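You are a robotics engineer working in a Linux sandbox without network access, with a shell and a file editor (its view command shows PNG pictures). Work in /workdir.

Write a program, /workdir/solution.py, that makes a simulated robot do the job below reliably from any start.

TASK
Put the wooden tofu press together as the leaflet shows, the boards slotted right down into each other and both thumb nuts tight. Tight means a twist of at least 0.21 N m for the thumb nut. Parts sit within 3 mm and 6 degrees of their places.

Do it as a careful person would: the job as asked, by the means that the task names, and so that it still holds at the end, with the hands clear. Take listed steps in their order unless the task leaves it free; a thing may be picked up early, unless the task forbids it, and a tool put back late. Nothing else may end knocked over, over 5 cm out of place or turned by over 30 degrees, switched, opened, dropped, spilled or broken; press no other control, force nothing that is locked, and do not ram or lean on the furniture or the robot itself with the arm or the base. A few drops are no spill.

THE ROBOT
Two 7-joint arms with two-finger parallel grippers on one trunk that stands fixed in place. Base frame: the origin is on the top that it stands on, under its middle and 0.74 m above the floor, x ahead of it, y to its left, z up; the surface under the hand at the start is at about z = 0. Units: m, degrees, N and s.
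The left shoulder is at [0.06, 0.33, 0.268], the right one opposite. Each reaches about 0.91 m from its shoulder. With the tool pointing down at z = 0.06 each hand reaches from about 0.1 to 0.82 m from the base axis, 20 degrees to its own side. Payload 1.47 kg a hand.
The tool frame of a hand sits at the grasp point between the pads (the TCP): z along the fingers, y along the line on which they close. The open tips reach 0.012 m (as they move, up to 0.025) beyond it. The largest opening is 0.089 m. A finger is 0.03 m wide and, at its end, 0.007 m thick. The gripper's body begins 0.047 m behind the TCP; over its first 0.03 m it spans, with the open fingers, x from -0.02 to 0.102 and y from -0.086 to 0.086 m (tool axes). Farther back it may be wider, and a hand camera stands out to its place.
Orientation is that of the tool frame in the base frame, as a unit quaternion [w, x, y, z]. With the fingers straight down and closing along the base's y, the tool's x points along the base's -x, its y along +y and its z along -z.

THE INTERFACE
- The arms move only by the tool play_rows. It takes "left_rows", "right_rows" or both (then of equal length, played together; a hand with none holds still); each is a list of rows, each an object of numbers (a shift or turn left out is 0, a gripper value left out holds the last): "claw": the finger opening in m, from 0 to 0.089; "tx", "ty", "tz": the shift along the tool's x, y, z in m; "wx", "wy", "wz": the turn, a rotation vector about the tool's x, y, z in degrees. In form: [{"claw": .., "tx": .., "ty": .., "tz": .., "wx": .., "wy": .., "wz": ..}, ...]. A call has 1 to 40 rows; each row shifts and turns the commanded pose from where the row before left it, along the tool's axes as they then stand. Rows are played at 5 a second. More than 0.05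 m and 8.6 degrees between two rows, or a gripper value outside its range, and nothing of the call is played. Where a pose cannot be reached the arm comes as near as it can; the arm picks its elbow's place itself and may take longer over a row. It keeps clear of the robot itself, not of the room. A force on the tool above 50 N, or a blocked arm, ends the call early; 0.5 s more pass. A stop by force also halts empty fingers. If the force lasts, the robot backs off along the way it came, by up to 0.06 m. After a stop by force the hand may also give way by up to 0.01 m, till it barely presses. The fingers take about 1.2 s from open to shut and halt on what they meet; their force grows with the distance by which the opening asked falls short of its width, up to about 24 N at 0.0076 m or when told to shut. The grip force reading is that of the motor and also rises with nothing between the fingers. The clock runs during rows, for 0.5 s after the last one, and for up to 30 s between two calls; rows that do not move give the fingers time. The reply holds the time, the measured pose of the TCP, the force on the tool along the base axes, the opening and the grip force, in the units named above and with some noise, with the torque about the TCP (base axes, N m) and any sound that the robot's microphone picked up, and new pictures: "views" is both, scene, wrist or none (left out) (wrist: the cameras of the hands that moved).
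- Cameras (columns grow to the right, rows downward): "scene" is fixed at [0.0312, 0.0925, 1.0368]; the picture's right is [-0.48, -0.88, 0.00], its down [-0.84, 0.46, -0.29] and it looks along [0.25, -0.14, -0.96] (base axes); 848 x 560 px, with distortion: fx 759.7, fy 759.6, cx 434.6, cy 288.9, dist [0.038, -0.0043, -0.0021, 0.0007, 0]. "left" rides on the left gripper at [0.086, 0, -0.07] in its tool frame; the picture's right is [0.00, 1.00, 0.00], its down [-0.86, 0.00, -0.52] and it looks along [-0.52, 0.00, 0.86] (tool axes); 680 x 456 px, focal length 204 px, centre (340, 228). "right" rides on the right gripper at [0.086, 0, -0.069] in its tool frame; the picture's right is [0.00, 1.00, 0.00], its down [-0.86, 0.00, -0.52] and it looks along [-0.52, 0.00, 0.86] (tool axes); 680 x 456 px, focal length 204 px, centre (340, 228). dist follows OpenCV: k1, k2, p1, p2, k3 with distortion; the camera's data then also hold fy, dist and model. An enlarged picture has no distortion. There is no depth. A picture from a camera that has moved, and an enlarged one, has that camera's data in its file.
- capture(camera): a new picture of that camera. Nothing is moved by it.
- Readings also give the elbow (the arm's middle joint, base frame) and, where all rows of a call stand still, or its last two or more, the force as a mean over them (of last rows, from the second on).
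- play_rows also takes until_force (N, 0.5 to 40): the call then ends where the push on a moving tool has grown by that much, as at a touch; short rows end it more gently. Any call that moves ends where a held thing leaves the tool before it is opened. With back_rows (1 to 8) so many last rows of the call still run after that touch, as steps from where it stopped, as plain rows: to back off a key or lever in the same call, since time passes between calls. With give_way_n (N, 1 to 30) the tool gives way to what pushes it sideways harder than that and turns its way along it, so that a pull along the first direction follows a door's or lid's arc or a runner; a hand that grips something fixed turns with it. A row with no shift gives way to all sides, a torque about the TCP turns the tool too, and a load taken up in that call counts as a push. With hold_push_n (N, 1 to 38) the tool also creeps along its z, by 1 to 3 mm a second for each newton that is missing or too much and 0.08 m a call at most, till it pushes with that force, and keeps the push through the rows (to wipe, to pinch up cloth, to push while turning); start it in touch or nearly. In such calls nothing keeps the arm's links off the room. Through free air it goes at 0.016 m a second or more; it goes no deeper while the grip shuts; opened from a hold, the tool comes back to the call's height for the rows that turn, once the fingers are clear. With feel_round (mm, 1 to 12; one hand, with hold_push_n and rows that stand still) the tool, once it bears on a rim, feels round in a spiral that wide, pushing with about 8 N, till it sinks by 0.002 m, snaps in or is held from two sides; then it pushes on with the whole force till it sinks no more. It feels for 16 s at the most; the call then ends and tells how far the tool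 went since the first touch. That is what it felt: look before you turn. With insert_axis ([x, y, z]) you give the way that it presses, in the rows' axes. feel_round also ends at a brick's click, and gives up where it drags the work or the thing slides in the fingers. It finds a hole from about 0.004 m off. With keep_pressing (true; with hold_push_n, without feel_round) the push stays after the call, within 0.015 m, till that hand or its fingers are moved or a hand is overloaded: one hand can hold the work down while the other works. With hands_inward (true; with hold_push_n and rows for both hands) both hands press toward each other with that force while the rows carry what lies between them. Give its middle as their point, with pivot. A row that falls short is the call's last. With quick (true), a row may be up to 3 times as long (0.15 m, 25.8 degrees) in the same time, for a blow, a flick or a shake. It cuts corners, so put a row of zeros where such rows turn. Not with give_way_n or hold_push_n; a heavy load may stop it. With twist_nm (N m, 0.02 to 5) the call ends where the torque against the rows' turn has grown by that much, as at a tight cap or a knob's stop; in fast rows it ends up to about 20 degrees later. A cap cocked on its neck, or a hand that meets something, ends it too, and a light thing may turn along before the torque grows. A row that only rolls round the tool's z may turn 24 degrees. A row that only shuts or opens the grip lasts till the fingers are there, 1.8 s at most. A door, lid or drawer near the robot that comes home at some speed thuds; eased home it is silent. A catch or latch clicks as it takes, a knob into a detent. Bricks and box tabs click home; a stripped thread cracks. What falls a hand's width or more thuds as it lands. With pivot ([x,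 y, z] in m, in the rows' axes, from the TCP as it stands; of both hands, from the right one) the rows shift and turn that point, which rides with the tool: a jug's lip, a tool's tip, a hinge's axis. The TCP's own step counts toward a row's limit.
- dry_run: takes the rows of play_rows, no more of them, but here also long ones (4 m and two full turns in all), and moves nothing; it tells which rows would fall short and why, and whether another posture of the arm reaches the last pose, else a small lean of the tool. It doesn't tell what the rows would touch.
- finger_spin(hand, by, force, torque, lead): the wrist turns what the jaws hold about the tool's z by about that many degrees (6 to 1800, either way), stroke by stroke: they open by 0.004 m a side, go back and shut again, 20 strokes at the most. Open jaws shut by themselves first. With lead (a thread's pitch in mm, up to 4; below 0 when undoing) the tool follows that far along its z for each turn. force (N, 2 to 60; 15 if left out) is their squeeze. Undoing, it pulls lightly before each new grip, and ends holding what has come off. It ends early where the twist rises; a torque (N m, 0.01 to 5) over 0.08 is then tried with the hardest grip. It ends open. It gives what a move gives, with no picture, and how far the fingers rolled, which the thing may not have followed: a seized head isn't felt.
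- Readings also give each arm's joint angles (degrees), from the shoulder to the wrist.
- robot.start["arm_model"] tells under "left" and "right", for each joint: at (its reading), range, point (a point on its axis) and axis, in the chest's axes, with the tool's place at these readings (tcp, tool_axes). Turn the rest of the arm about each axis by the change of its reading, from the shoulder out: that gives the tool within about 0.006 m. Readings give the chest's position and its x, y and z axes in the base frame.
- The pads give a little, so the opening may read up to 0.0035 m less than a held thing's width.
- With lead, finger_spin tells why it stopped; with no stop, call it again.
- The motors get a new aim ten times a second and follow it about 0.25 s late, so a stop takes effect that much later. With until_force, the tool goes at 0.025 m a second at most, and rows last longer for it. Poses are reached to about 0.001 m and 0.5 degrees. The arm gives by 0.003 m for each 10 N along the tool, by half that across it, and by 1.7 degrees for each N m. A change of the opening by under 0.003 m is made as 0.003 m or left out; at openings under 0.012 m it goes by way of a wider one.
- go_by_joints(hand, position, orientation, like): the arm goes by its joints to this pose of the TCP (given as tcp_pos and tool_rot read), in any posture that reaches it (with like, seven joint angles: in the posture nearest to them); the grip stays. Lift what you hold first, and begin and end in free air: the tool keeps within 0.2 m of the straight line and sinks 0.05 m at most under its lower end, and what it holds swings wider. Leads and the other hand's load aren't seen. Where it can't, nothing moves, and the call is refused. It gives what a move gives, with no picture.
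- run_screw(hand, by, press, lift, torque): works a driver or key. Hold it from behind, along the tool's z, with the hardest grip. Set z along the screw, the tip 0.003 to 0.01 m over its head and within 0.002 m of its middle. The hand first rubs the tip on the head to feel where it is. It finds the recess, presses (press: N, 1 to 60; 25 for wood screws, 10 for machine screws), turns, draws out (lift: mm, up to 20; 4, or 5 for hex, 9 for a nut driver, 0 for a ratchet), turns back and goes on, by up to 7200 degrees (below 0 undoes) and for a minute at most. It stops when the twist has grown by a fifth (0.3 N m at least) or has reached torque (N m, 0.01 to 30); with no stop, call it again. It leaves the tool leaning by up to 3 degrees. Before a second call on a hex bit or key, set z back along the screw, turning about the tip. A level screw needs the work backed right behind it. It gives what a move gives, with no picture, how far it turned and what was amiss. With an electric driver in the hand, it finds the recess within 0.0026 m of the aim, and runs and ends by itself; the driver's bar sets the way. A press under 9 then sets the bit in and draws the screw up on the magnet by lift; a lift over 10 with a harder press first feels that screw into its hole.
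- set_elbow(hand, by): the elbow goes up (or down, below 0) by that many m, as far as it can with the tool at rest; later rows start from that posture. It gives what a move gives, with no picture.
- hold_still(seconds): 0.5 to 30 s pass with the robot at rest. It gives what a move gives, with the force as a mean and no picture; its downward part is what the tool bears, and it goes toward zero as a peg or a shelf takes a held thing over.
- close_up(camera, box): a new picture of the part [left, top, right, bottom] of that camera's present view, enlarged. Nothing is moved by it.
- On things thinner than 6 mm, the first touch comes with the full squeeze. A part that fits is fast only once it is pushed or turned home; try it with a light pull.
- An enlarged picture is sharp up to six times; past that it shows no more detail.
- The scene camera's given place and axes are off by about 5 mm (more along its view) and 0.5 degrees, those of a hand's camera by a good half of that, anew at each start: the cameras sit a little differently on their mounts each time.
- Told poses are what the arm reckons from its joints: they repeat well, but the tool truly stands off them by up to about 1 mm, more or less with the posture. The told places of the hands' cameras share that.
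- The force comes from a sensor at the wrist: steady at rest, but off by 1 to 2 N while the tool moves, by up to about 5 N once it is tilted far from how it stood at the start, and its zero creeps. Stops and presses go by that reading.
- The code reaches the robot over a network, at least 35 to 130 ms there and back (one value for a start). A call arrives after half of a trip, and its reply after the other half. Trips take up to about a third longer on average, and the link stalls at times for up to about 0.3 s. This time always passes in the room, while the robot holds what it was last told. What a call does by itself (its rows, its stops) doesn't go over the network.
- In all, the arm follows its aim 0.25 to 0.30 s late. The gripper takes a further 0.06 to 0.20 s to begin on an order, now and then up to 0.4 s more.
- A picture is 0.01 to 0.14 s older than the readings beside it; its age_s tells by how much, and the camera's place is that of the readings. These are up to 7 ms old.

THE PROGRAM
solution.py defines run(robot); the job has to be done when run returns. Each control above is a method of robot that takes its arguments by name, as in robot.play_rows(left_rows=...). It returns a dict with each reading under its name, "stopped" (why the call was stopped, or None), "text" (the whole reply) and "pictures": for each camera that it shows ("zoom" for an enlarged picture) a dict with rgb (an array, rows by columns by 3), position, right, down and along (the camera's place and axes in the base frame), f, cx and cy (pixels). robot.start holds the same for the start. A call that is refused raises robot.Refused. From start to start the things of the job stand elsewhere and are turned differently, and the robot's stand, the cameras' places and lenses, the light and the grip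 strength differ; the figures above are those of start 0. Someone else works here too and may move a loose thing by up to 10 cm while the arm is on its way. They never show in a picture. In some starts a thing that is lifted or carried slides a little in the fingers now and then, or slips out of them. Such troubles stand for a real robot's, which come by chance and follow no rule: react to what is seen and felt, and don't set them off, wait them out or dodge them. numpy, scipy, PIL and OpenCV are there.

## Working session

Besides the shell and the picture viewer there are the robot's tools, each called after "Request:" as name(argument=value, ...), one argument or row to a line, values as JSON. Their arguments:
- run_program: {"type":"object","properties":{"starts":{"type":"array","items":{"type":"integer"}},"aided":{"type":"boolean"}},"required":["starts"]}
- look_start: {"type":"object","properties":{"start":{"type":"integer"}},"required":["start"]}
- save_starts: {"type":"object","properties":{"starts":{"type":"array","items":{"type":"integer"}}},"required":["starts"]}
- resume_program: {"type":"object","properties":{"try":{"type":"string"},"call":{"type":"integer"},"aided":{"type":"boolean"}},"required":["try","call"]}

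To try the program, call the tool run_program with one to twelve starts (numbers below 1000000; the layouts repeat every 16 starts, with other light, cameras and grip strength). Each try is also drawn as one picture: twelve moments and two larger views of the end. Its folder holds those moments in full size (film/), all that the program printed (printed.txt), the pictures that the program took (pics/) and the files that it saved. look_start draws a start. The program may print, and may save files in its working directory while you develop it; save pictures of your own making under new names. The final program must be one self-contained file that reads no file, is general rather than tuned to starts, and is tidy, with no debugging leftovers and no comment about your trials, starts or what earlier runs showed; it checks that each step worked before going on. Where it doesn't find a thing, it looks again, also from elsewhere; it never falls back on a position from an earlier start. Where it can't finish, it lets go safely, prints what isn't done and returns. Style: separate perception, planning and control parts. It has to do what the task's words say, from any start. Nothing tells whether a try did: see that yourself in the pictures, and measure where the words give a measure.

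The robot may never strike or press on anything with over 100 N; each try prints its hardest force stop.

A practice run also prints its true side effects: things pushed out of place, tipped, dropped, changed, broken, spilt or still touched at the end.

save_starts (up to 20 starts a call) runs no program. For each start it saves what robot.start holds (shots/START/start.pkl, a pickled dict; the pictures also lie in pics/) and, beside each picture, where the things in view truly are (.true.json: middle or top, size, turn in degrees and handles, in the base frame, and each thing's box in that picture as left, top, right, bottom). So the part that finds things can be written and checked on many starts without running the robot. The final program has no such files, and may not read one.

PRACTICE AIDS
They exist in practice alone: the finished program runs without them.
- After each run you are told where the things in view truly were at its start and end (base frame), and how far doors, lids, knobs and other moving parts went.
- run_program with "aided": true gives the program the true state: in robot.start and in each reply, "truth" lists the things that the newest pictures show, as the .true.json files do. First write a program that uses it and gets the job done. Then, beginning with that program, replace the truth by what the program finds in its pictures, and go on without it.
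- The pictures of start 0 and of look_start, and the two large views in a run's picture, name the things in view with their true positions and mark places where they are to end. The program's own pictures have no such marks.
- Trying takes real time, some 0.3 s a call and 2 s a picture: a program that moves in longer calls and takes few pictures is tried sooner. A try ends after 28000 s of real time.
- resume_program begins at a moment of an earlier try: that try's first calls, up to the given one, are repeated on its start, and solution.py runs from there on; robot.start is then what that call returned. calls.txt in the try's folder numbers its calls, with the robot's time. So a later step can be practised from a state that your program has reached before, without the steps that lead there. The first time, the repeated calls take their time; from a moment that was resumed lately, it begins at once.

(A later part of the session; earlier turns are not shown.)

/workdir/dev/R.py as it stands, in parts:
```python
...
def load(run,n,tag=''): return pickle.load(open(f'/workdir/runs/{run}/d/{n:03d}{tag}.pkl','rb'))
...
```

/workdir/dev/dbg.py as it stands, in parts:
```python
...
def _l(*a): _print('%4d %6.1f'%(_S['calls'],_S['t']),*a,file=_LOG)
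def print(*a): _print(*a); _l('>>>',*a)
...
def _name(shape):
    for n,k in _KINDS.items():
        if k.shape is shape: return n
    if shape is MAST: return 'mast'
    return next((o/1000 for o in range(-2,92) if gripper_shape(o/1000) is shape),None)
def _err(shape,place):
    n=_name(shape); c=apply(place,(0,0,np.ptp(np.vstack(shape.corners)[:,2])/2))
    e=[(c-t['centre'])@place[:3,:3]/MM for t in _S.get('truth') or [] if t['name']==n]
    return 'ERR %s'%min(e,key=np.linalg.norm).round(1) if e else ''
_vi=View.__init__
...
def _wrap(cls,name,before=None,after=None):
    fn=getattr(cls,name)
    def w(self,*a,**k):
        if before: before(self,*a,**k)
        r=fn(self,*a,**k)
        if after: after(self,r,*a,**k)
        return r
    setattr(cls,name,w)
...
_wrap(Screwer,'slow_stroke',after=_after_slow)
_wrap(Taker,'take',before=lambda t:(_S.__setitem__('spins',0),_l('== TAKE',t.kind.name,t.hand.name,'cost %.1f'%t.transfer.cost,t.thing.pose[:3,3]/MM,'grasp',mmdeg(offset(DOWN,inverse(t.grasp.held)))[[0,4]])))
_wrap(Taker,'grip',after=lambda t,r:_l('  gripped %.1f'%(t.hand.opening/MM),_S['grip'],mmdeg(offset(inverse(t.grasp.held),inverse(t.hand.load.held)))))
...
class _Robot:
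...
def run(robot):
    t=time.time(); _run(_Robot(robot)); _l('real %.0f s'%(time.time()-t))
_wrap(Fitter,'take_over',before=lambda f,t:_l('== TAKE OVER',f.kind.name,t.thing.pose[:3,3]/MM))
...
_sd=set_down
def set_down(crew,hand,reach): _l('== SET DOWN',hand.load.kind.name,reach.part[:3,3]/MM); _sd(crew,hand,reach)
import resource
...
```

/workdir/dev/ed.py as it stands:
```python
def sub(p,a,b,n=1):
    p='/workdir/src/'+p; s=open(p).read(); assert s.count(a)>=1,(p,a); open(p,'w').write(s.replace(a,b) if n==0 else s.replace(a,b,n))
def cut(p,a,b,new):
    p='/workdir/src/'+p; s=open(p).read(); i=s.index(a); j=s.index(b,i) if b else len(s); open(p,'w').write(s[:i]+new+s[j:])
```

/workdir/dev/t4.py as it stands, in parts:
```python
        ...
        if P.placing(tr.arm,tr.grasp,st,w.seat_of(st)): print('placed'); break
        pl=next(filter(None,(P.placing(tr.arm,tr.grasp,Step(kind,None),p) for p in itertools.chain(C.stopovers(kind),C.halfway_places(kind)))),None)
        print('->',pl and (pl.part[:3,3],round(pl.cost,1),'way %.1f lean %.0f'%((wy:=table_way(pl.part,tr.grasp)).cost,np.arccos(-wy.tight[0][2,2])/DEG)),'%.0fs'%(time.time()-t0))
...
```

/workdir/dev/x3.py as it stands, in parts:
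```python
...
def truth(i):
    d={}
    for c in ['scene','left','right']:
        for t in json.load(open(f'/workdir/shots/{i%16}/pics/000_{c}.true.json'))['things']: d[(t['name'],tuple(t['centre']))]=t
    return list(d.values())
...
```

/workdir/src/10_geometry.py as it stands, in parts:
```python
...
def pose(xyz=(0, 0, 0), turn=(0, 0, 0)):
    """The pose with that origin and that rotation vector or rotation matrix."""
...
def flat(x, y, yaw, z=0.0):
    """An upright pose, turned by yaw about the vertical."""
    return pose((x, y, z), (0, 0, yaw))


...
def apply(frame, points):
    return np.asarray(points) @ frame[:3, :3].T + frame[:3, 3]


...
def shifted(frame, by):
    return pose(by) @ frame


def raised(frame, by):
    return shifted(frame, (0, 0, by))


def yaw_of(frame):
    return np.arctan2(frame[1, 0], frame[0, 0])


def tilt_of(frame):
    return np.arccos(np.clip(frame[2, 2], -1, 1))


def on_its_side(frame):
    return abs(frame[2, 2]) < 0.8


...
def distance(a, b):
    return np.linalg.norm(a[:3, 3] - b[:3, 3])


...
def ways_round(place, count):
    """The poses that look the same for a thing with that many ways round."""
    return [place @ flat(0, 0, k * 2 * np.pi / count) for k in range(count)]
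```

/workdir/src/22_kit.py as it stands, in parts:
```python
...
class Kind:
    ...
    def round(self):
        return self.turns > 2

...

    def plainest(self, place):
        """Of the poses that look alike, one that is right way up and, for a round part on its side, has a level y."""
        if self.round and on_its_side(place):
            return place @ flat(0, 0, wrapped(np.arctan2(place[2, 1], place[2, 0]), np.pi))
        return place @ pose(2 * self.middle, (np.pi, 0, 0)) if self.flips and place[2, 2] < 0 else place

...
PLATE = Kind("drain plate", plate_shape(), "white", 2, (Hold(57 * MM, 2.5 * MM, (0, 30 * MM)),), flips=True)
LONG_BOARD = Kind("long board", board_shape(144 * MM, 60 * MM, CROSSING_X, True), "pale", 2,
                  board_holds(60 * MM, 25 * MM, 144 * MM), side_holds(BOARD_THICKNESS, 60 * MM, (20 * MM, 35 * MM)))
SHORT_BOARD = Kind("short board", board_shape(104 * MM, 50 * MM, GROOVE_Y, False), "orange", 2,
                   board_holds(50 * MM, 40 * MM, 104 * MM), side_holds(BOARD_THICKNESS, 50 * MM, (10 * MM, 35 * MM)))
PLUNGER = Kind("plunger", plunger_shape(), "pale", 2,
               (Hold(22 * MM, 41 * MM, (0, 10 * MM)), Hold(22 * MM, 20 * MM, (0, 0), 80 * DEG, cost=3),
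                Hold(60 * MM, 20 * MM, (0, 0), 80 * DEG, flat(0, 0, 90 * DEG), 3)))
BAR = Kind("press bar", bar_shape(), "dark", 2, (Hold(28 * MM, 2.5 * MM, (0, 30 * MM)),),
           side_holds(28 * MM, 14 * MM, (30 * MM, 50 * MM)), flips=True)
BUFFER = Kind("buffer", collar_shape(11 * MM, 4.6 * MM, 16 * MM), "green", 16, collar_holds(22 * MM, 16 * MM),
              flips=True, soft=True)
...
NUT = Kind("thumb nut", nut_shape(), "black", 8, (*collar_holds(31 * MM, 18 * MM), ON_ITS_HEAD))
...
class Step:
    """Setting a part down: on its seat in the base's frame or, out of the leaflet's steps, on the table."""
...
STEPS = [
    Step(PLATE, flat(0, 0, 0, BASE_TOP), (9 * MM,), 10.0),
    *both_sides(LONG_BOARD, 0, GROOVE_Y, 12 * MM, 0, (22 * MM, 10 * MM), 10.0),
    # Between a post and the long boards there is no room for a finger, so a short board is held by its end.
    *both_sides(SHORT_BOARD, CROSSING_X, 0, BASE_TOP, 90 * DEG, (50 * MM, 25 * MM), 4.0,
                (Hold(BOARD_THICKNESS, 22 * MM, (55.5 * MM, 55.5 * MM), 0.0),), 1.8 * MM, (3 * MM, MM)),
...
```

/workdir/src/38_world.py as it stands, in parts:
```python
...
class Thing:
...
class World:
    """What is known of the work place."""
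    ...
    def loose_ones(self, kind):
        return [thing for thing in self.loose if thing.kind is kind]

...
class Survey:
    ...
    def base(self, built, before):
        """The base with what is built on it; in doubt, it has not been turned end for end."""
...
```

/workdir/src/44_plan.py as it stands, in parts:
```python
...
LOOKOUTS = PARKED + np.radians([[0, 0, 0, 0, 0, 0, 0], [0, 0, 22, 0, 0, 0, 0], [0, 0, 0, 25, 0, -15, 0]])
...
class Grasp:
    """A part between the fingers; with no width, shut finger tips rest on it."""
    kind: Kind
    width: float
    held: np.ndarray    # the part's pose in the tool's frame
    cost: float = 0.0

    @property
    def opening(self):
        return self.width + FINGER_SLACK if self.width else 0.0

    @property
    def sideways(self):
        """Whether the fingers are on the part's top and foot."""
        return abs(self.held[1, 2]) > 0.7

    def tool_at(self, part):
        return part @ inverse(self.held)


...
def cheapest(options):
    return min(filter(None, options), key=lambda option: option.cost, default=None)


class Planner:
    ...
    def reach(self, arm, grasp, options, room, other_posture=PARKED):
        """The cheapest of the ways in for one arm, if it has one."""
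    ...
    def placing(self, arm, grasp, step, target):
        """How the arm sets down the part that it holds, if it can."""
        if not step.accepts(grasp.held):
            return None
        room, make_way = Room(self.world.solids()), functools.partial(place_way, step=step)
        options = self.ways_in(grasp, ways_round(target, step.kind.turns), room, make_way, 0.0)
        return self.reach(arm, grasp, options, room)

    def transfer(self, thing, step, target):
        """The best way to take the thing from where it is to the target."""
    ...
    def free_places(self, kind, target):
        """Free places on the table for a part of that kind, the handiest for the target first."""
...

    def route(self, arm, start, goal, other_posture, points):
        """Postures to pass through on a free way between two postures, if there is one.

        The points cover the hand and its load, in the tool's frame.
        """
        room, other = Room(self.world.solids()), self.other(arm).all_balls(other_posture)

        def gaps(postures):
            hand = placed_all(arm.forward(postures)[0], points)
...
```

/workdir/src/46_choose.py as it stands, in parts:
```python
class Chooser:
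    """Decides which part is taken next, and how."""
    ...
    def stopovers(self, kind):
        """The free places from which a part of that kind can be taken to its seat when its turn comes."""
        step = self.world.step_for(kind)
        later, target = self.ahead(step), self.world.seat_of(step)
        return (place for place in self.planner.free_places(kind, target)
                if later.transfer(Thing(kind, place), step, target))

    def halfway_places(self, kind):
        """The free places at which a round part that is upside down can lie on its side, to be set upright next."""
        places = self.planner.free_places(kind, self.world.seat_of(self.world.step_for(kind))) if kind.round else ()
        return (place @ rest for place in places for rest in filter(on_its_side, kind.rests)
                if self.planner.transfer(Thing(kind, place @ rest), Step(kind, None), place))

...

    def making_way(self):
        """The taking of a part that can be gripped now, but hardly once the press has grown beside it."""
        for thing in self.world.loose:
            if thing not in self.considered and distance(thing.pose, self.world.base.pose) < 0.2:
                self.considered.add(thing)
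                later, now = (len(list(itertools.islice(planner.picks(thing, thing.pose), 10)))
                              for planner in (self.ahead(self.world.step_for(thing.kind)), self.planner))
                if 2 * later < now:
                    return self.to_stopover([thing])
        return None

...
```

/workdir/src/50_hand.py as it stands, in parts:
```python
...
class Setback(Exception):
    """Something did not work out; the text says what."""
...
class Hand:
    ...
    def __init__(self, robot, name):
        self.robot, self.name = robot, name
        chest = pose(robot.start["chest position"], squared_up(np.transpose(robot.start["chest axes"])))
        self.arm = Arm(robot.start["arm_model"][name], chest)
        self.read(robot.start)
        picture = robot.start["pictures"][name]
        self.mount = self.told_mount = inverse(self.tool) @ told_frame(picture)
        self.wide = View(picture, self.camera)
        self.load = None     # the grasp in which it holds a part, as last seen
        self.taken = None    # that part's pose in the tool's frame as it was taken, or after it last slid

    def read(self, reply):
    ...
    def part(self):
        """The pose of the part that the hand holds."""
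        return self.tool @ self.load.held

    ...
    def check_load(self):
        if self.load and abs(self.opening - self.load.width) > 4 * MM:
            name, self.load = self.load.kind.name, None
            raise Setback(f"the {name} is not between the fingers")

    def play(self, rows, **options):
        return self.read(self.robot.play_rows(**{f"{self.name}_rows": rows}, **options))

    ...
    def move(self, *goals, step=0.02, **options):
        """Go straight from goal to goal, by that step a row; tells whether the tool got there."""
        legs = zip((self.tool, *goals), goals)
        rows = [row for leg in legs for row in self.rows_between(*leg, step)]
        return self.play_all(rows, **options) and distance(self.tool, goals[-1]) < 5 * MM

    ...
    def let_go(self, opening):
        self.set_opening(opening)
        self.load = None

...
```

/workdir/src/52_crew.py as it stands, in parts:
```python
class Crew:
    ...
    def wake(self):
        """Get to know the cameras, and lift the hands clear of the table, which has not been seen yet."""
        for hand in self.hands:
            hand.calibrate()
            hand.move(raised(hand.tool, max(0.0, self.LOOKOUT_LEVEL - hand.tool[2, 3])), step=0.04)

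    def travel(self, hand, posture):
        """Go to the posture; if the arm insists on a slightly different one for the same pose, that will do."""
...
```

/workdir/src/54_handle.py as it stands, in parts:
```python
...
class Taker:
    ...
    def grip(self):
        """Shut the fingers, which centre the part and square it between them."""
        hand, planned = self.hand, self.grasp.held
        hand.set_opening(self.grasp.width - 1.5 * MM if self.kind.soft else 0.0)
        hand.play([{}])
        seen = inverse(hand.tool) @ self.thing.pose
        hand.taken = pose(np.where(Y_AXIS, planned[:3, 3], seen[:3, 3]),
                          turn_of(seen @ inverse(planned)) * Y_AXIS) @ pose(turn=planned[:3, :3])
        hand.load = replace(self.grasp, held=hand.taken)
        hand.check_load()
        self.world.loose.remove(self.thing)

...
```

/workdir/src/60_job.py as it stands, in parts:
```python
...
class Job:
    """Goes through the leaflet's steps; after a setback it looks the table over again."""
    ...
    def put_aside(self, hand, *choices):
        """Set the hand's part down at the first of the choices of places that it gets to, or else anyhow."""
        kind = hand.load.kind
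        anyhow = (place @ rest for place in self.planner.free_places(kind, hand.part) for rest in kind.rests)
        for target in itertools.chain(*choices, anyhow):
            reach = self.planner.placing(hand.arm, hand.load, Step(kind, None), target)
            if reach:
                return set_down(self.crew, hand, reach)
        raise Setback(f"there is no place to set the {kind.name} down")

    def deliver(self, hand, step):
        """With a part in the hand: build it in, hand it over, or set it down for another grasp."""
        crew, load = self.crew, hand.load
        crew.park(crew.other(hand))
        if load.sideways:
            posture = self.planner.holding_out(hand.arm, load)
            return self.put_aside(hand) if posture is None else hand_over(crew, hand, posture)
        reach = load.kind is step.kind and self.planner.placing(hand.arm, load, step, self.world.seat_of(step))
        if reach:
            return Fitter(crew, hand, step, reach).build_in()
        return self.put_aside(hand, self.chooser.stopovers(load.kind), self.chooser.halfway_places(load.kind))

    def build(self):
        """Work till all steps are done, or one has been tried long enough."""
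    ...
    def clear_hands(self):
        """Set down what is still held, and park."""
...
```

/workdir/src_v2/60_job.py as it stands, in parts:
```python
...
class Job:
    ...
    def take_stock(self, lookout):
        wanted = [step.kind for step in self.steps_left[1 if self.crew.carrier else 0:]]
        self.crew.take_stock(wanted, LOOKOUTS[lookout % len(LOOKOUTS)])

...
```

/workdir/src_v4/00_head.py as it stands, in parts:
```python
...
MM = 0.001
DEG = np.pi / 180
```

```bash
cd /workdir; python3 - <<'EOF'
exec(open('/workdir/dev/ed.py').read())
cut('46_choose.py','    def halfway_places(','    def making_way','''    def halfway_places(self, kind, lay):
        """The free places at which a part that lay toppled can lie on its side, so as to be set upright next."""
        if tilt_of(lay) > 45 * DEG and not kind.side_holds:
            lay = next(filter(on_its_side, kind.rests), lay)
            for place in self.planner.lying_places(kind, lay):
                upright = flat(*apply(place, kind.middle)[:2], yaw_of(place))
                if self.planner.transfer(Thing(kind, place), Step(kind, None), upright):
                    yield place

    def to_stopover(self, things):
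        kind = things[0].kind
        transfers = (cheapest(self.planner.transfer(thing, Step(kind, None), place) for thing in things)
                     for place in itertools.chain(self.stopovers(kind), self.halfway_places(kind, things[0].pose)))
        return next(filter(None, transfers), None)

''')
sub('44_plan.py','    def route(','''    def lying_places(self, kind, lay):
        """The free places near a pose, with the part tilted as in that pose."""
        rest = shifted(lay, -np.r_[apply(lay, kind.middle)[:2], apply(lay, kind.corners)[:, 2].min()])
        return (way @ rest for place in self.free_places(kind, lay) for way in ways_round(place, 8 if kind.round else 2))

    def route(''')
cut('22_kit.py','    @property\n    def rests','    def plainest','''    @property
    def rests(self):
        """The ways in which a round part may lie on the table, as its poses in the frame of a place."""
        by_upside = {round(hold.rest[2, 2]): hold.rest for hold in self.holds}
        return [way @ rest for rest in by_upside.values() for way in ways_round(pose(), 12 if on_its_side(rest) else 1)]

''')
sub('50_hand.py','''        self.taken = None ''','''        self.lay = None      # the pose in which that part lay
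        self.taken = None ''')
sub('54_handle.py','''        hand.load = replace(self.grasp, held=hand.taken)
''','''        hand.load, hand.lay = replace(self.grasp, held=hand.taken), self.thing.pose
''')
sub('60_job.py','''or else anyhow."""
        kind = hand.load.kind
        anyhow = (place @ rest for place in self.planner.free_places(kind, hand.part) for rest in kind.rests)
        for target in itertools.chain(*choices, anyhow):''','''or else as it lay."""
        kind = hand.load.kind
        for target in itertools.chain(*choices, self.planner.lying_places(kind, hand.lay)):''')
sub('60_job.py','self.chooser.halfway_places(load.kind))','self.chooser.halfway_places(load.kind, hand.lay))')
sub('../dev/t4.py','C.halfway_places(kind)','C.halfway_places(kind,t.pose)')
EOF
cat > dev/drill.py <<'EOF'
# ---- dev: drop one kind of part again and again, and recover it up to the point where it would be built in
DRILL={}
exec(open('/workdir/dev/drill_cfg.py').read()) if False else None
def run(robot):
    t=time.time(); r=_Robot(robot); job=Job(r); crew,world=job.crew,job.world
    rng=np.random.default_rng(int(abs(robot.start['pictures']['left']['rgb'].sum()))%100000)
    crew.wake(); crew.take_stock(LOOKOUTS[0])
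    bx=round(world.base.pose[1,3]*100); kinds=CFG(world); count=[0]
    class Done(Exception): pass
    for kind in kinds:
        first=[s for s in STEPS if s.kind is kind]; rest=[s for s in STEPS if s.kind is not kind]; STEPS[:]=first+rest
        class F:
            def __init__(s,crew,hand,step,reach): s.h=hand
            def build_in(s):
                h=s.h; count[0]+=1; _l('#### READY',count[0],kind.name)
                if count[0]>DROPS: job.put_aside(h,job.chooser.stopovers(kind)); raise Done
                z=rng.uniform(.05,.16); p=next(job.planner.free_places(kind,h.part)); rc=job.planner.placing(h.arm,h.load,Step(kind,None),p)
                if rc: crew.travel(h,rc.posture)
                else: z=max(z,.15)
                h.move(raised(h.tool,z-h.part[2,3])@pose(turn=(rng.normal(0,.15),rng.normal(0,.3),0)),until_force=6)
                m={'tx':rng.normal(0,.006),'ty':rng.normal(0,.004),'wy':rng.normal(0,2.5)}
                h.play([{'claw':h.opening+.012,**m}]*3+[{}]*2); h.play([{'claw':0.0}]*1+[{}]*4); _l('DROPPED at',h.part[:3,3]/MM); h.check_load(); h.let_go(.06); raise Setback('dropped')
            def take_over(s,t): raise Setback('take over')
        globals()['Fitter']=F; count[0]=0; job.SETBACKS=4*DROPS; job.MOVES=10*DROPS
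        try: job.build()
        except Done: pass
        job.clear_hands()
    _l('real %.0f s'%(time.time()-t))
def _truth_after(s,r,world,wanted,hints):
    n=_name(wanted[0].shape); _l('   TRUE',[((np.array(t['centre'])/MM).round().tolist(),t['tilt'],t['yaw']) for t in _S.get('truth') or [] if t['name']==n])
_wrap(Survey,'update',after=_truth_after)
EOF
sed -i '/^DRILL={}/d; /drill_cfg/d' dev/drill.py
cat > dev/cfg.py <<'EOF'
DROPS=5
def CFG(world):
    y=world.base.pose[1,3]
    return _PICK(y)
EOF
python3 - <<'EOF'
exec(open('/workdir/dev/R.py').read())
for i in range(16):
    b=[t for t in truth(i) if t['name']=='tofu press base']; print(i,b and b[0]['centre'],end='; ')
EOF
cat dev/build.py; export OMP_NUM_THREADS=1; python3 dev/t4.py | tail -n 9
```

```text
0 [0.266, 0.01, 0.067]; 1 [0.199, 0.028, 0.067]; 2 [0.211, -0.056, 0.067]; 3 [0.273, 0.028, 0.067]; 4 [0.268, -0.062, 0.067]; 5 [0.269, 0.006, 0.067]; 6 [0.277, -0.091, 0.067]; 7 [0.225, 0.046, 0.067]; 8 [0.101, 0.163, 0.067]; 9 [0.269, -0.245, 0.067]; 10 [0.204, 0.132, 0.067]; 11 [0.262, -0.106, 0.067]; 12 [0.265, 0.007, 0.067]; 13 [0.214, -0.041, 0.067]; 14 [0.255, -0.035, 0.067]; 15 [0.261, -0.207, 0.067]; import glob,sys
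# usage: build.py [dev files appended...]
src='\n\n\n'.join(open(f).read().strip('\n') for f in sorted(glob.glob('/workdir/src/*.py')))+'\n'
for f in sys.argv[1:]: src+='\n\n'+open(f).read()
open('/workdir/solution.py','w').write(src); compile(src,'solution.py','exec'); print(len(src.splitlines()),'lines')
plunger [ 0.15 -0.05  0.03] -0.0003352562897739053
  tilt 110 R c5.1/0.5 g[-0. 19. 38. 80.] 0s -> (array([0.386, 0.325, 0.03 ]), np.float64(0.6), 'way 0.0 lean 31') 12s
  tilt 110 L c6.2/1.0 g[-0. 16. 42. 65.] 4s -> (array([0.375, 0.3  , 0.   ]), np.float64(0.8), 'way 0.7 lean 43') 4s
  tilt 0 L c0.0/0.0 g[ 0.  0. 66.  0.] 0s placed

plunger [ 0.15  -0.05   0.049] -2.3491662084727805e-05
  tilt 112 R c7.4/1.3 g[22.  0. 41. 75.] 2s -> (array([0.375, 0.3  , 0.   ]), np.float64(1.6), 'way 0.7 lean 53') 2s
  tilt 0 L c0.0/0.0 g[ 0.  0. 66.  0.] 0s placed
```

```bash
cd /workdir; cat > dev/cfg.py <<'EOF'
DROPS=5
def CFG(world):
    table={(273,28):[NUT],(266,10):[BUFFER],(211,-56):[PLUNGER],(225,46):[LONG_BOARD],(277,-91):[SHORT_BOARD],(262,-106):[NUT],(261,-207):[BAR,PLATE],(204,132):[PLUNGER],(101,163):[BUFFER]}
    return table[min(table,key=lambda k:np.hypot(*(world.base.pose[:2,3]/MM-k)))]
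EOF
python3 - <<'EOF'
s=open('/workdir/dev/drill.py').read()
s=s.replace("_l('DROPPED at',h.part[:3,3]/MM);","_l('DROPPED at',h.part[:3,3]/MM); _S['focus']=h.part;")
s=s.replace("count[0]=0; job","count[0]=0; _S['focus']=None; job")
s+='''
_fs=Chooser.for_step
def _for_step(c,step):
    if _S.get('focus') is not None:
        c.world.loose_ones=lambda k:sorted(World.loose_ones(c.world,k),key=lambda t:distance(t.pose,_S['focus']))[:1]
    try: return _fs(c,step)
    finally: c.world.__dict__.pop('loose_ones',None)
Chooser.for_step=_for_step
_sd2=set_down
def set_down(crew,hand,reach): _S['focus']=reach.part; _sd2(crew,hand,reach)
'''
open('/workdir/dev/drill.py','w').write(s)
s=open('/workdir/dev/dbg.py').read()
s=s.replace("reach.part[:3,3]/MM); _sd","reach.part[:3,3]/MM,'tilt %.0f'%(tilt_of(reach.part)/DEG)); _sd")
s=s.replace("t.thing.pose[:3,3]/MM,'grasp'","t.thing.pose[:3,3]/MM,'tilt %.0f'%(tilt_of(t.thing.pose)/DEG),'grasp'")
s=s.replace("return 'ERR %s'%min(e,key=np.linalg.norm).round(1) if e else ''","tl=[t['tilt'] for t in _S.get('truth') or [] if t['name']==n]; i=np.argmin(np.linalg.norm(e,axis=1)) if e else 0\n    return 'ERR %s'%e[i].round(1)+(' tilt %.0f/%d'%(tilt_of(place)/DEG,tl[i]) if tl[i]>2 or tilt_of(place)>.05 else '') if e else ''")
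open('/workdir/dev/dbg.py','w').write(s)
EOF
python3 dev/build.py dev/dbg.py dev/cfg.py dev/drill.py
```

```text
2837 lines
```

Request:
run_program(
  starts=[3,0,2,7,6,11],
  aided=true,
)

```text
start 3: the program ran to its end; ended at 1083 s after 483 calls; force stops 0; side effects: none; picture: runs/043_start3/film.png
truly, at the start (base frame, m): tofu press base middle [0.273, 0.028, 0.067], turned -80.0 degrees; drain plate middle [0.069, 0.206, 0.006], turned -75.0 degrees; long side board middle [0.36, -0.144, 0.04], turned -169.0 degrees; short end board middle [0.317, -0.276, 0.035], turned -176.0 degrees; long side board middle [0.368, -0.185, 0.04], turned -169.0 degrees; short end board middle [0.319, -0.318, 0.035], turned -176.0 degrees; wooden plunger middle [0.348, 0.27, 0.029], turned 160.0 degrees; press bar middle [0.408, 0.068, 0.007], turned -86.0 degrees; rubber buffer middle [0.148, 0.046, 0.008], turned 154.0 degrees; rubber buffer middle [0.074, 0.015, 0.008], turned 145.0 degrees; thumb nut middle [0.12, -0.142, 0.009], turned 148.0 degrees; thumb nut middle [0.169, -0.233, 0.009], turned 76.0 degrees; leaflet middle [0.593, 0.036, 0.133], turned -87.0 degrees; iron pot prong middle [0.345, 0.425, 0.044], turned -180.0 degrees; long board rack middle [0.364, -0.165, 0.01], turned -79.0 degrees; iron pot prong middle [0.345, 0.465, 0.044], turned -180.0 degrees
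truly, at the end (base frame, m): tofu press base middle [0.273, 0.028, 0.067], turned -80.0 degrees; drain plate middle [0.069, 0.206, 0.006], turned -75.0 degrees; long side board middle [0.36, -0.144, 0.04], turned -169.0 degrees; short end board middle [0.317, -0.276, 0.035], turned -176.0 degrees; long side board middle [0.368, -0.185, 0.04], turned -169.0 degrees; short end board middle [0.319, -0.318, 0.035], turned -176.0 degrees; wooden plunger middle [0.348, 0.27, 0.029], turned 160.0 degrees; press bar middle [0.408, 0.068, 0.007], turned -86.0 degrees; rubber buffer middle [0.148, 0.05, 0.008], turned 156.0 degrees; rubber buffer middle [0.074, 0.015, 0.008], turned 145.0 degrees; thumb nut middle [0.192, 0.046, 0.016], turned 66.0 degrees; thumb nut middle [0.186, 0.073, 0.009], turned -125.0 degrees
Setback: the thumb nut is not between the fingers.
Setback: the thumb nut is not between the fingers.
Setback: there is no room to grip the thumb nut that way.
Setback: the thumb nut is not between the fingers.
Setback: there is no room to grip the thumb nut that way.
Setback: there is no room to grip the thumb nut that way.
Setback: there is no room to grip the thumb nut that way.
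Setback: there is no room to grip the thumb nut that way.
Setback: there is no room to grip the thumb nut that way.
Setback: there is no room to grip the thumb nut that way.
Setback: the thumb nut is not between the fingers.
Setback: there is no room to grip the thumb nut that way.
Setback: the thumb nut is not between the fingers.
Setback: there is no room to grip the thumb nut that way.
Setback: the thumb nut is out of reach.
Setback: the thumb nut is not between the fingers.
Setback: there is no room to grip the thumb nut that way.
Setback: the thumb nut is out of reach.
Setback: there is no room to grip the thumb nut that way.
Setback: the thumb nut is out of reach.

start 0: the program ran to its end; ended at 436 s after 245 calls; force stops 0; side effects: none; picture: runs/043_start0/film.png
truly, at the start (base frame, m): tofu press base middle [0.266, 0.01, 0.067], turned 79.0 degrees; drain plate middle [0.169, 0.215, 0.006], turned -87.0 degrees; long side board middle [0.403, -0.149, 0.04], turned 176.0 degrees; short end board middle [0.352, -0.304, 0.035], turned -156.0 degrees; long side board middle [0.4, -0.191, 0.04], turned 176.0 degrees; short end board middle [0.369, -0.342, 0.035], turned -156.0 degrees; wooden plunger middle [0.423, 0.221, 0.029], turned -93.0 degrees; press bar middle [0.451, -0.002, 0.007], turned 95.0 degrees; rubber buffer middle [0.342, 0.241, 0.008], turned 53.0 degrees; rubber buffer middle [0.212, 0.302, 0.008], turned 35.0 degrees; thumb nut middle [0.212, -0.161, 0.009], turned 72.0 degrees; thumb nut middle [0.147, -0.216, 0.009], turned 69.0 degrees; iron pot prong middle [0.345, 0.425, 0.044], turned -180.0 degrees; iron pot prong middle [0.345, 0.465, 0.044], turned -180.0 degrees; leaflet middle [0.606,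 0.021, 0.133], turned -91.0 degrees; long board rack middle [0.402, -0.17, 0.01], turned -94.0 degrees
truly, at the end (base frame, m): tofu press base middle [0.266, 0.01, 0.067], turned 79.0 degrees; drain plate middle [0.169, 0.215, 0.006], turned -87.0 degrees; long side board middle [0.403, -0.149, 0.04], turned 176.0 degrees; short end board middle [0.352, -0.304, 0.035], turned -156.0 degrees; long side board middle [0.4, -0.191, 0.04], turned 176.0 degrees; short end board middle [0.369, -0.342, 0.035], turned -156.0 degrees; wooden plunger middle [0.423, 0.221, 0.029], turned -93.0 degrees; press bar middle [0.451, -0.002, 0.007], turned 95.0 degrees; rubber buffer middle [0.422, 0.409, 0.008], turned 17.0 degrees; rubber buffer middle [0.15, 0.024, 0.008], turned 137.0 degrees; thumb nut middle [0.212, -0.161, 0.009], turned 72.0 degrees; thumb nut middle [0.147, -0.216, 0.009], turned 69.0 degrees
Setback: the buffer is not between the fingers.
Setback: the buffer is not between the fingers.
Setback: the buffer is not between the fingers.
Setback: the buffer is not between the fingers.
Setback: the buffer is not between the fingers.

start 2: the program ran to its end; ended at 453 s after 248 calls; force stops 0; side effects: tp plunger was dropped, not set down; picture: runs/043_start2/film.png
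truly, at the start (base frame, m): tofu press base middle [0.211, -0.056, 0.067], turned -90.0 degrees; drain plate middle [0.203, 0.185, 0.006], turned 130.0 degrees; long side board middle [0.271, -0.213, 0.04], turned 176.0 degrees; short end board middle [0.267, -0.344, 0.035], turned 170.0 degrees; long side board middle [0.268, -0.255, 0.04], turned 176.0 degrees; short end board middle [0.259, -0.385, 0.035], turned 170.0 degrees; wooden plunger middle [0.346, 0.179, 0.029], turned 13.0 degrees; press bar middle [0.329, -0.044, 0.007], turned 79.0 degrees; rubber buffer middle [-0.031, 0.235, 0.008], turned 0.0 degrees; rubber buffer middle [0.198, 0.091, 0.008], turned -7.0 degrees; thumb nut middle [0.039, -0.095, 0.009], turned -53.0 degrees; thumb nut middle [0.147, -0.223, 0.009], turned 81.0 degrees; leaflet middle [0.545, -0.019, 0.133], turned -97.0 degrees; long board rack middle [0.27, -0.234, 0.01], turned -94.0 degrees; short board rack middle [0.263, -0.364, 0.01], turned -100.0 degrees; iron pot prong middle [0.295, 0.375, 0.044], turned -180.0 degrees
truly, at the end (base frame, m): tofu press base middle [0.211, -0.056, 0.067], turned -90.0 degrees; drain plate middle [0.203, 0.185, 0.006], turned 130.0 degrees; long side board middle [0.271, -0.213, 0.04], turned 176.0 degrees; short end board middle [0.267, -0.344, 0.035], turned 170.0 degrees; long side board middle [0.268, -0.255, 0.04], turned 176.0 degrees; short end board middle [0.259, -0.385, 0.035], turned 170.0 degrees; wooden plunger middle [0.35, 0.227, 0.029], turned 160.0 degrees; press bar middle [0.329, -0.044, 0.007], turned 79.0 degrees; rubber buffer middle [-0.031, 0.235, 0.008], turned 0.0 degrees; rubber buffer middle [0.198, 0.091, 0.008], turned -7.0 degrees; thumb nut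 middle [0.039, -0.095, 0.009], turned -53.0 degrees; thumb nut middle [0.147, -0.223, 0.009], turned 81.0 degrees
Setback: the plunger is not between the fingers.
Setback: the plunger is not between the fingers.
Setback: the plunger is not between the fingers.
Setback: the plunger is not between the fingers.
Setback: the plunger is not between the fingers.

start 7: the program crashed; ended at 78 s after 53 calls; force stops 0; side effects: tp long1 is still touched; picture: runs/043_start7/film.png
truly, at the start (base frame, m): tofu press base middle [0.225, 0.046, 0.067], turned -93.0 degrees; drain plate middle [0.207, 0.337, 0.006], turned -52.0 degrees; long side board middle [0.337, -0.161, 0.04], turned -179.0 degrees; short end board middle [0.373, -0.288, 0.035], turned -178.0 degrees; long side board middle [0.337, -0.203, 0.04], turned -179.0 degrees; short end board middle [0.374, -0.33, 0.035], turned -178.0 degrees; wooden plunger middle [0.356, 0.262, 0.029], turned 68.0 degrees; press bar middle [0.37, 0.069, 0.007], turned -84.0 degrees; rubber buffer middle [0.43, 0.025, 0.008], turned 28.0 degrees; rubber buffer middle [0.179, -0.123, 0.008], turned -51.0 degrees; thumb nut middle [0.116, -0.19, 0.009], turned -176.0 degrees; thumb nut middle [0.269, -0.257, 0.009], turned 82.0 degrees; leaflet middle [0.564, -0.017, 0.133], turned -91.0 degrees; long board rack middle [0.337, -0.182, 0.01], turned -89.0 degrees; short board rack middle [0.373, -0.309, 0.01], turned -88.0 degrees; iron pot prong middle [0.345, 0.425, 0.044], turned -180.0 degrees
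truly, at the end (base frame, m): tofu press base middle [0.225, 0.046, 0.067], turned -93.0 degrees; drain plate middle [0.207, 0.337, 0.006], turned -52.0 degrees; long side board middle [0.337, -0.161, 0.04], turned -179.0 degrees; short end board middle [0.373, -0.288, 0.035], turned -178.0 degrees; long side board middle [0.332, -0.204, 0.21], turned -179.0 degrees; short end board middle [0.374, -0.33, 0.035], turned -178.0 degrees; wooden plunger middle [0.356, 0.262, 0.029], turned 68.0 degrees; press bar middle [0.37, 0.069, 0.007], turned -84.0 degrees; rubber buffer middle [0.43, 0.025, 0.008], turned 28.0 degrees; rubber buffer middle [0.179, -0.123, 0.008], turned -51.0 degrees; thumb nut middle [0.116, -0.19, 0.009], turned -176.0 degrees; thumb nut middle [0.269, -0.257, 0.009], turned 82.0 degrees; long board rack middle [0.337, -0.182, 0.01], turned -89.0 degrees; short board rack middle [0.373, -0.309, 0.01], turned -88.0 degrees; leaflet middle [0.564, -0.017, 0.133], turned -91.0 degrees
Traceback (most recent call last):
  File "solution.py", line 2821, in run
    try: job.build()
         ~~~~~~~~~^^
  File "solution.py", line 2643, in build
    self.deliver(self.crew.carrier, step)
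    ~~~~~~~~~~~~^^^^^^^^^^^^^^^^^^^^^^^^^
  File "solution.py", line 2627, in deliver
    return Fitter(crew, hand, step, reach).build_in()
           ~~~~~~~~~~~~~~~~~~~~~~~~~~~~~~~~~~~~~~~~^^
  File "solution.py", line 2813, in build_in
    z=rng.uniform(.05,.16); p=next(job.planner.free_places(kind,h.part)); rc=job.planner.placing(h.arm,h.load,Step(kind,None),p)
                              ~~~~^^^^^^^^^^^^^^^^^^^^^^^^^^^^^^^^^^^^^^
StopIteration

start 6: the program ran to its end; ended at 990 s after 513 calls; force stops 0; side effects: none; picture: runs/043_start6/film.png
truly, at the start (base frame, m): tofu press base middle [0.277, -0.091, 0.067], turned 90.0 degrees; drain plate middle [0.232, 0.137, 0.006], turned 103.0 degrees; long side board middle [0.35, -0.252, 0.04], turned 176.0 degrees; short end board middle [0.374, -0.386, 0.035], turned 152.0 degrees; long side board middle [0.347, -0.294, 0.04], turned 176.0 degrees; short end board middle [0.354, -0.423, 0.035], turned 152.0 degrees; wooden plunger middle [0.376, 0.203, 0.029], turned -135.0 degrees; press bar middle [0.408, -0.023, 0.007], turned -90.0 degrees; rubber buffer middle [0.11, -0.08, 0.008], turned 112.0 degrees; rubber buffer middle [0.114, 0.055, 0.008], turned 106.0 degrees; thumb nut middle [0.058, -0.129, 0.009], turned 178.0 degrees; thumb nut middle [0.17, -0.243, 0.009], turned 81.0 degrees; leaflet middle [0.568, -0.072, 0.133], turned -90.0 degrees; short board rack middle [0.364, -0.404, 0.01], turned -118.0 degrees; long board rack middle [0.348, -0.273, 0.01], turned -94.0 degrees; iron pot prong middle [0.345, 0.325, 0.044], turned -180.0 degrees
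truly, at the end (base frame, m): tofu press base middle [0.277, -0.091, 0.067], turned 90.0 degrees; drain plate middle [0.232, 0.137, 0.006], turned 103.0 degrees; long side board middle [0.35, -0.252, 0.04], turned 176.0 degrees; short end board middle [0.297, -0.499, 0.052], turned -57.0 degrees; long side board middle [0.347, -0.294, 0.04], turned 176.0 degrees; short end board middle [0.354, -0.423, 0.035], turned 152.0 degrees; wooden plunger middle [0.376, 0.203, 0.029], turned -135.0 degrees; press bar middle [0.408, -0.023, 0.007], turned -90.0 degrees; rubber buffer middle [0.11, -0.08, 0.008], turned 112.0 degrees; rubber buffer middle [0.114, 0.055, 0.008], turned 106.0 degrees; thumb nut middle [0.058, -0.129, 0.009], turned 178.0 degrees; thumb nut middle [0.17, -0.243, 0.009], turned 81.0 degrees
Setback: the short board is not between the fingers.
Setback: the short board is not between the fingers.
Setback: the short board is not between the fingers.
Setback: the short board is not between the fingers.
Setback: the short board is not between the fingers.
Setback: the short board is out of reach.
Setback: the short board is out of reach.
Setback: the short board is out of reach.
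Setback: the short board is out of reach.
Setback: the short board is out of reach.
Setback: the short board is out of reach.
Setback: the short board is out of reach.
Setback: the short board is out of reach.
Setback: the short board is out of reach.
Setback: the short board is out of reach.
Setback: the short board is out of reach.
Setback: the short board is out of reach.
Setback: the short board is out of reach.
Setback: the short board is out of reach.
Setback: the short board is out of reach.

start 11: the program ran to its end; ended at 1305 s after 546 calls; force stops 0; side effects: none; picture: runs/043_start11/film.png
truly, at the start (base frame, m): tofu press base middle [0.262, -0.106, 0.067], turned -88.0 degrees; drain plate middle [0.227, 0.228, 0.006], turned -144.0 degrees; long side board middle [0.349, -0.259, 0.04], turned 178.0 degrees; short end board middle [0.208, -0.412, 0.035], turned -163.0 degrees; long side board middle [0.348, -0.301, 0.04], turned 178.0 degrees; short end board middle [0.22, -0.452, 0.035], turned -163.0 degrees; wooden plunger middle [0.437, 0.204, 0.029], turned -115.0 degrees; press bar middle [0.394, 0.013, 0.007], turned -101.0 degrees; rubber buffer middle [0.086, -0.036, 0.008], turned 28.0 degrees; rubber buffer middle [0.176, 0.052, 0.008], turned -35.0 degrees; thumb nut middle [0.018, -0.16, 0.009], turned 33.0 degrees; thumb nut middle [0.173, -0.265, 0.009], turned 114.0 degrees; long board rack middle [0.348, -0.28, 0.01], turned -92.0 degrees; leaflet middle [0.609, -0.007, 0.133], turned -89.0 degrees; iron pot prong middle [0.345, 0.325, 0.044], turned -180.0 degrees; short board rack middle [0.214, -0.432, 0.01], turned -73.0 degrees
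truly, at the end (base frame, m): tofu press base middle [0.262, -0.106, 0.067], turned -88.0 degrees; drain plate middle [0.227, 0.228, 0.006], turned -144.0 degrees; long side board middle [0.349, -0.259, 0.04], turned 178.0 degrees; short end board middle [0.208, -0.412, 0.035], turned -163.0 degrees; long side board middle [0.348, -0.301, 0.04], turned 178.0 degrees; short end board middle [0.22, -0.452, 0.035], turned -163.0 degrees; wooden plunger middle [0.437, 0.204, 0.029], turned -115.0 degrees; press bar middle [0.394, 0.013, 0.007], turned -101.0 degrees; rubber buffer middle [0.086, -0.036, 0.008], turned 28.0 degrees; rubber buffer middle [0.176, 0.052, 0.008], turned -35.0 degrees; thumb nut middle [0.556, -0.609, 0.016], turned 174.0 degrees; thumb nut middle [0.262, -0.348, 0.009], turned -64.0 degrees
Setback: the thumb nut is not between the fingers.
Setback: there is no room to grip the thumb nut that way.
Setback: the right hand was stopped on its way.
Setback: the right hand was stopped on its way.
Setback: the right hand was stopped on its way.
Setback: the right hand was stopped on its way.
Setback: the thumb nut is not between the fingers.
Setback: there is no room to grip the thumb nut that way.
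Setback: the right hand was stopped on its way.
Setback: the thumb nut is not between the fingers.
Setback: the thumb nut is not between the fingers.
Setback: there is no room to grip the thumb nut that way.
Setback: the thumb nut is out of reach.
Setback: there is no room to grip the thumb nut that way.
Setback: the thumb nut is out of reach.
Setback: there is no room to grip the thumb nut that way.
Setback: the thumb nut is out of reach.
Setback: there is no room to grip the thumb nut that way.
Setback: the thumb nut is out of reach.
Setback: there is no room to grip the thumb nut that way.
```

```bash
cd /workdir; ls; ls runs | tail -20; wc -l src/*; cat dev/cfg.py; cat dev/drill.py
```

```text
dev
mont.py
pics
runs
shots
solution.py
src
src_v1
src_v2
src_v3
src_v4
start0
037_start73
037_start74
037_start78
037_start79
038_start78
039_start78
040_start78
041_start78
042_start73
042_start74
042_start78
042_start89
042_start90
042_start94
043_start0
043_start11
043_start2
043_start3
043_start6
043_start7
    21 src/00_head.py
   102 src/10_geometry.py
   156 src/20_shape.py
    26 src/21_room.py
   247 src/22_kit.py
   105 src/24_gripper.py
    76 src/30_view.py
   127 src/32_fit.py
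   133 src/34_find.py
   127 src/36_stray.py
   237 src/38_world.py
    88 src/40_arm.py
    18 src/42_room.py
   408 src/44_plan.py
    73 src/46_choose.py
   202 src/50_hand.py
    64 src/52_crew.py
   328 src/54_handle.py
   100 src/60_job.py
  2638 total
DROPS=5
def CFG(world):
    table={(273,28):[NUT],(266,10):[BUFFER],(211,-56):[PLUNGER],(225,46):[LONG_BOARD],(277,-91):[SHORT_BOARD],(262,-106):[NUT],(261,-207):[BAR,PLATE],(204,132):[PLUNGER],(101,163):[BUFFER]}
    return table[min(table,key=lambda k:np.hypot(*(world.base.pose[:2,3]/MM-k)))]
# ---- dev: drop one kind of part again and again, and recover it up to the point where it would be built in
def run(robot):
    t=time.time(); r=_Robot(robot); job=Job(r); crew,world=job.crew,job.world
    rng=np.random.default_rng(int(abs(robot.start['pictures']['left']['rgb'].sum()))%100000)
    crew.wake(); crew.take_stock(LOOKOUTS[0])
    bx=round(world.base.pose[1,3]*100); kinds=CFG(world); count=[0]
    class Done(Exception): pass
    for kind in kinds:
        first=[s for s in STEPS if s.kind is kind]; rest=[s for s in STEPS if s.kind is not kind]; STEPS[:]=first+rest
        class F:
            def __init__(s,crew,hand,step,reach): s.h=hand
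            def build_in(s):
                h=s.h; count[0]+=1; _l('#### READY',count[0],kind.name)
                if count[0]>DROPS: job.put_aside(h,job.chooser.stopovers(kind)); raise Done
                z=rng.uniform(.05,.16); p=next(job.planner.free_places(kind,h.part)); rc=job.planner.placing(h.arm,h.load,Step(kind,None),p)
                if rc: crew.travel(h,rc.posture)
                else: z=max(z,.15)
                h.move(raised(h.tool,z-h.part[2,3])@pose(turn=(rng.normal(0,.15),rng.normal(0,.3),0)),until_force=6)
                m={'tx':rng.normal(0,.006),'ty':rng.normal(0,.004),'wy':rng.normal(0,2.5)}
                h.play([{'claw':h.opening+.012,**m}]*3+[{}]*2); h.play([{'claw':0.0}]*1+[{}]*4); _l('DROPPED at',h.part[:3,3]/MM); _S['focus']=h.part; h.check_load(); h.let_go(.06); raise Setback('dropped')
            def take_over(s,t): raise Setback('take over')
        globals()['Fitter']=F; count[0]=0; _S['focus']=None; job.SETBACKS=4*DROPS; job.MOVES=10*DROPS
        try: job.build()
        except Done: pass
        job.clear_hands()
    _l('real %.0f s'%(time.time()-t))
def _truth_after(s,r,world,wanted,hints):
    n=_name(wanted[0].shape); _l('   TRUE',[((np.array(t['centre'])/MM).round().tolist(),t['tilt'],t['yaw']) for t in _S.get('truth') or [] if t['name']==n])
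_wrap(Survey,'update',after=_truth_after)

_fs=Chooser.for_step
def _for_step(c,step):
    if _S.get('focus') is not None:
        c.world.loose_ones=lambda k:sorted(World.loose_ones(c.world,k),key=lambda t:distance(t.pose,_S['focus']))[:1]
    try: return _fs(c,step)
    finally: c.world.__dict__.pop('loose_ones',None)
Chooser.for_step=_for_step
_sd2=set_down
def set_down(crew,hand,reach): _S['focus']=reach.part; _sd2(crew,hand,reach)
```

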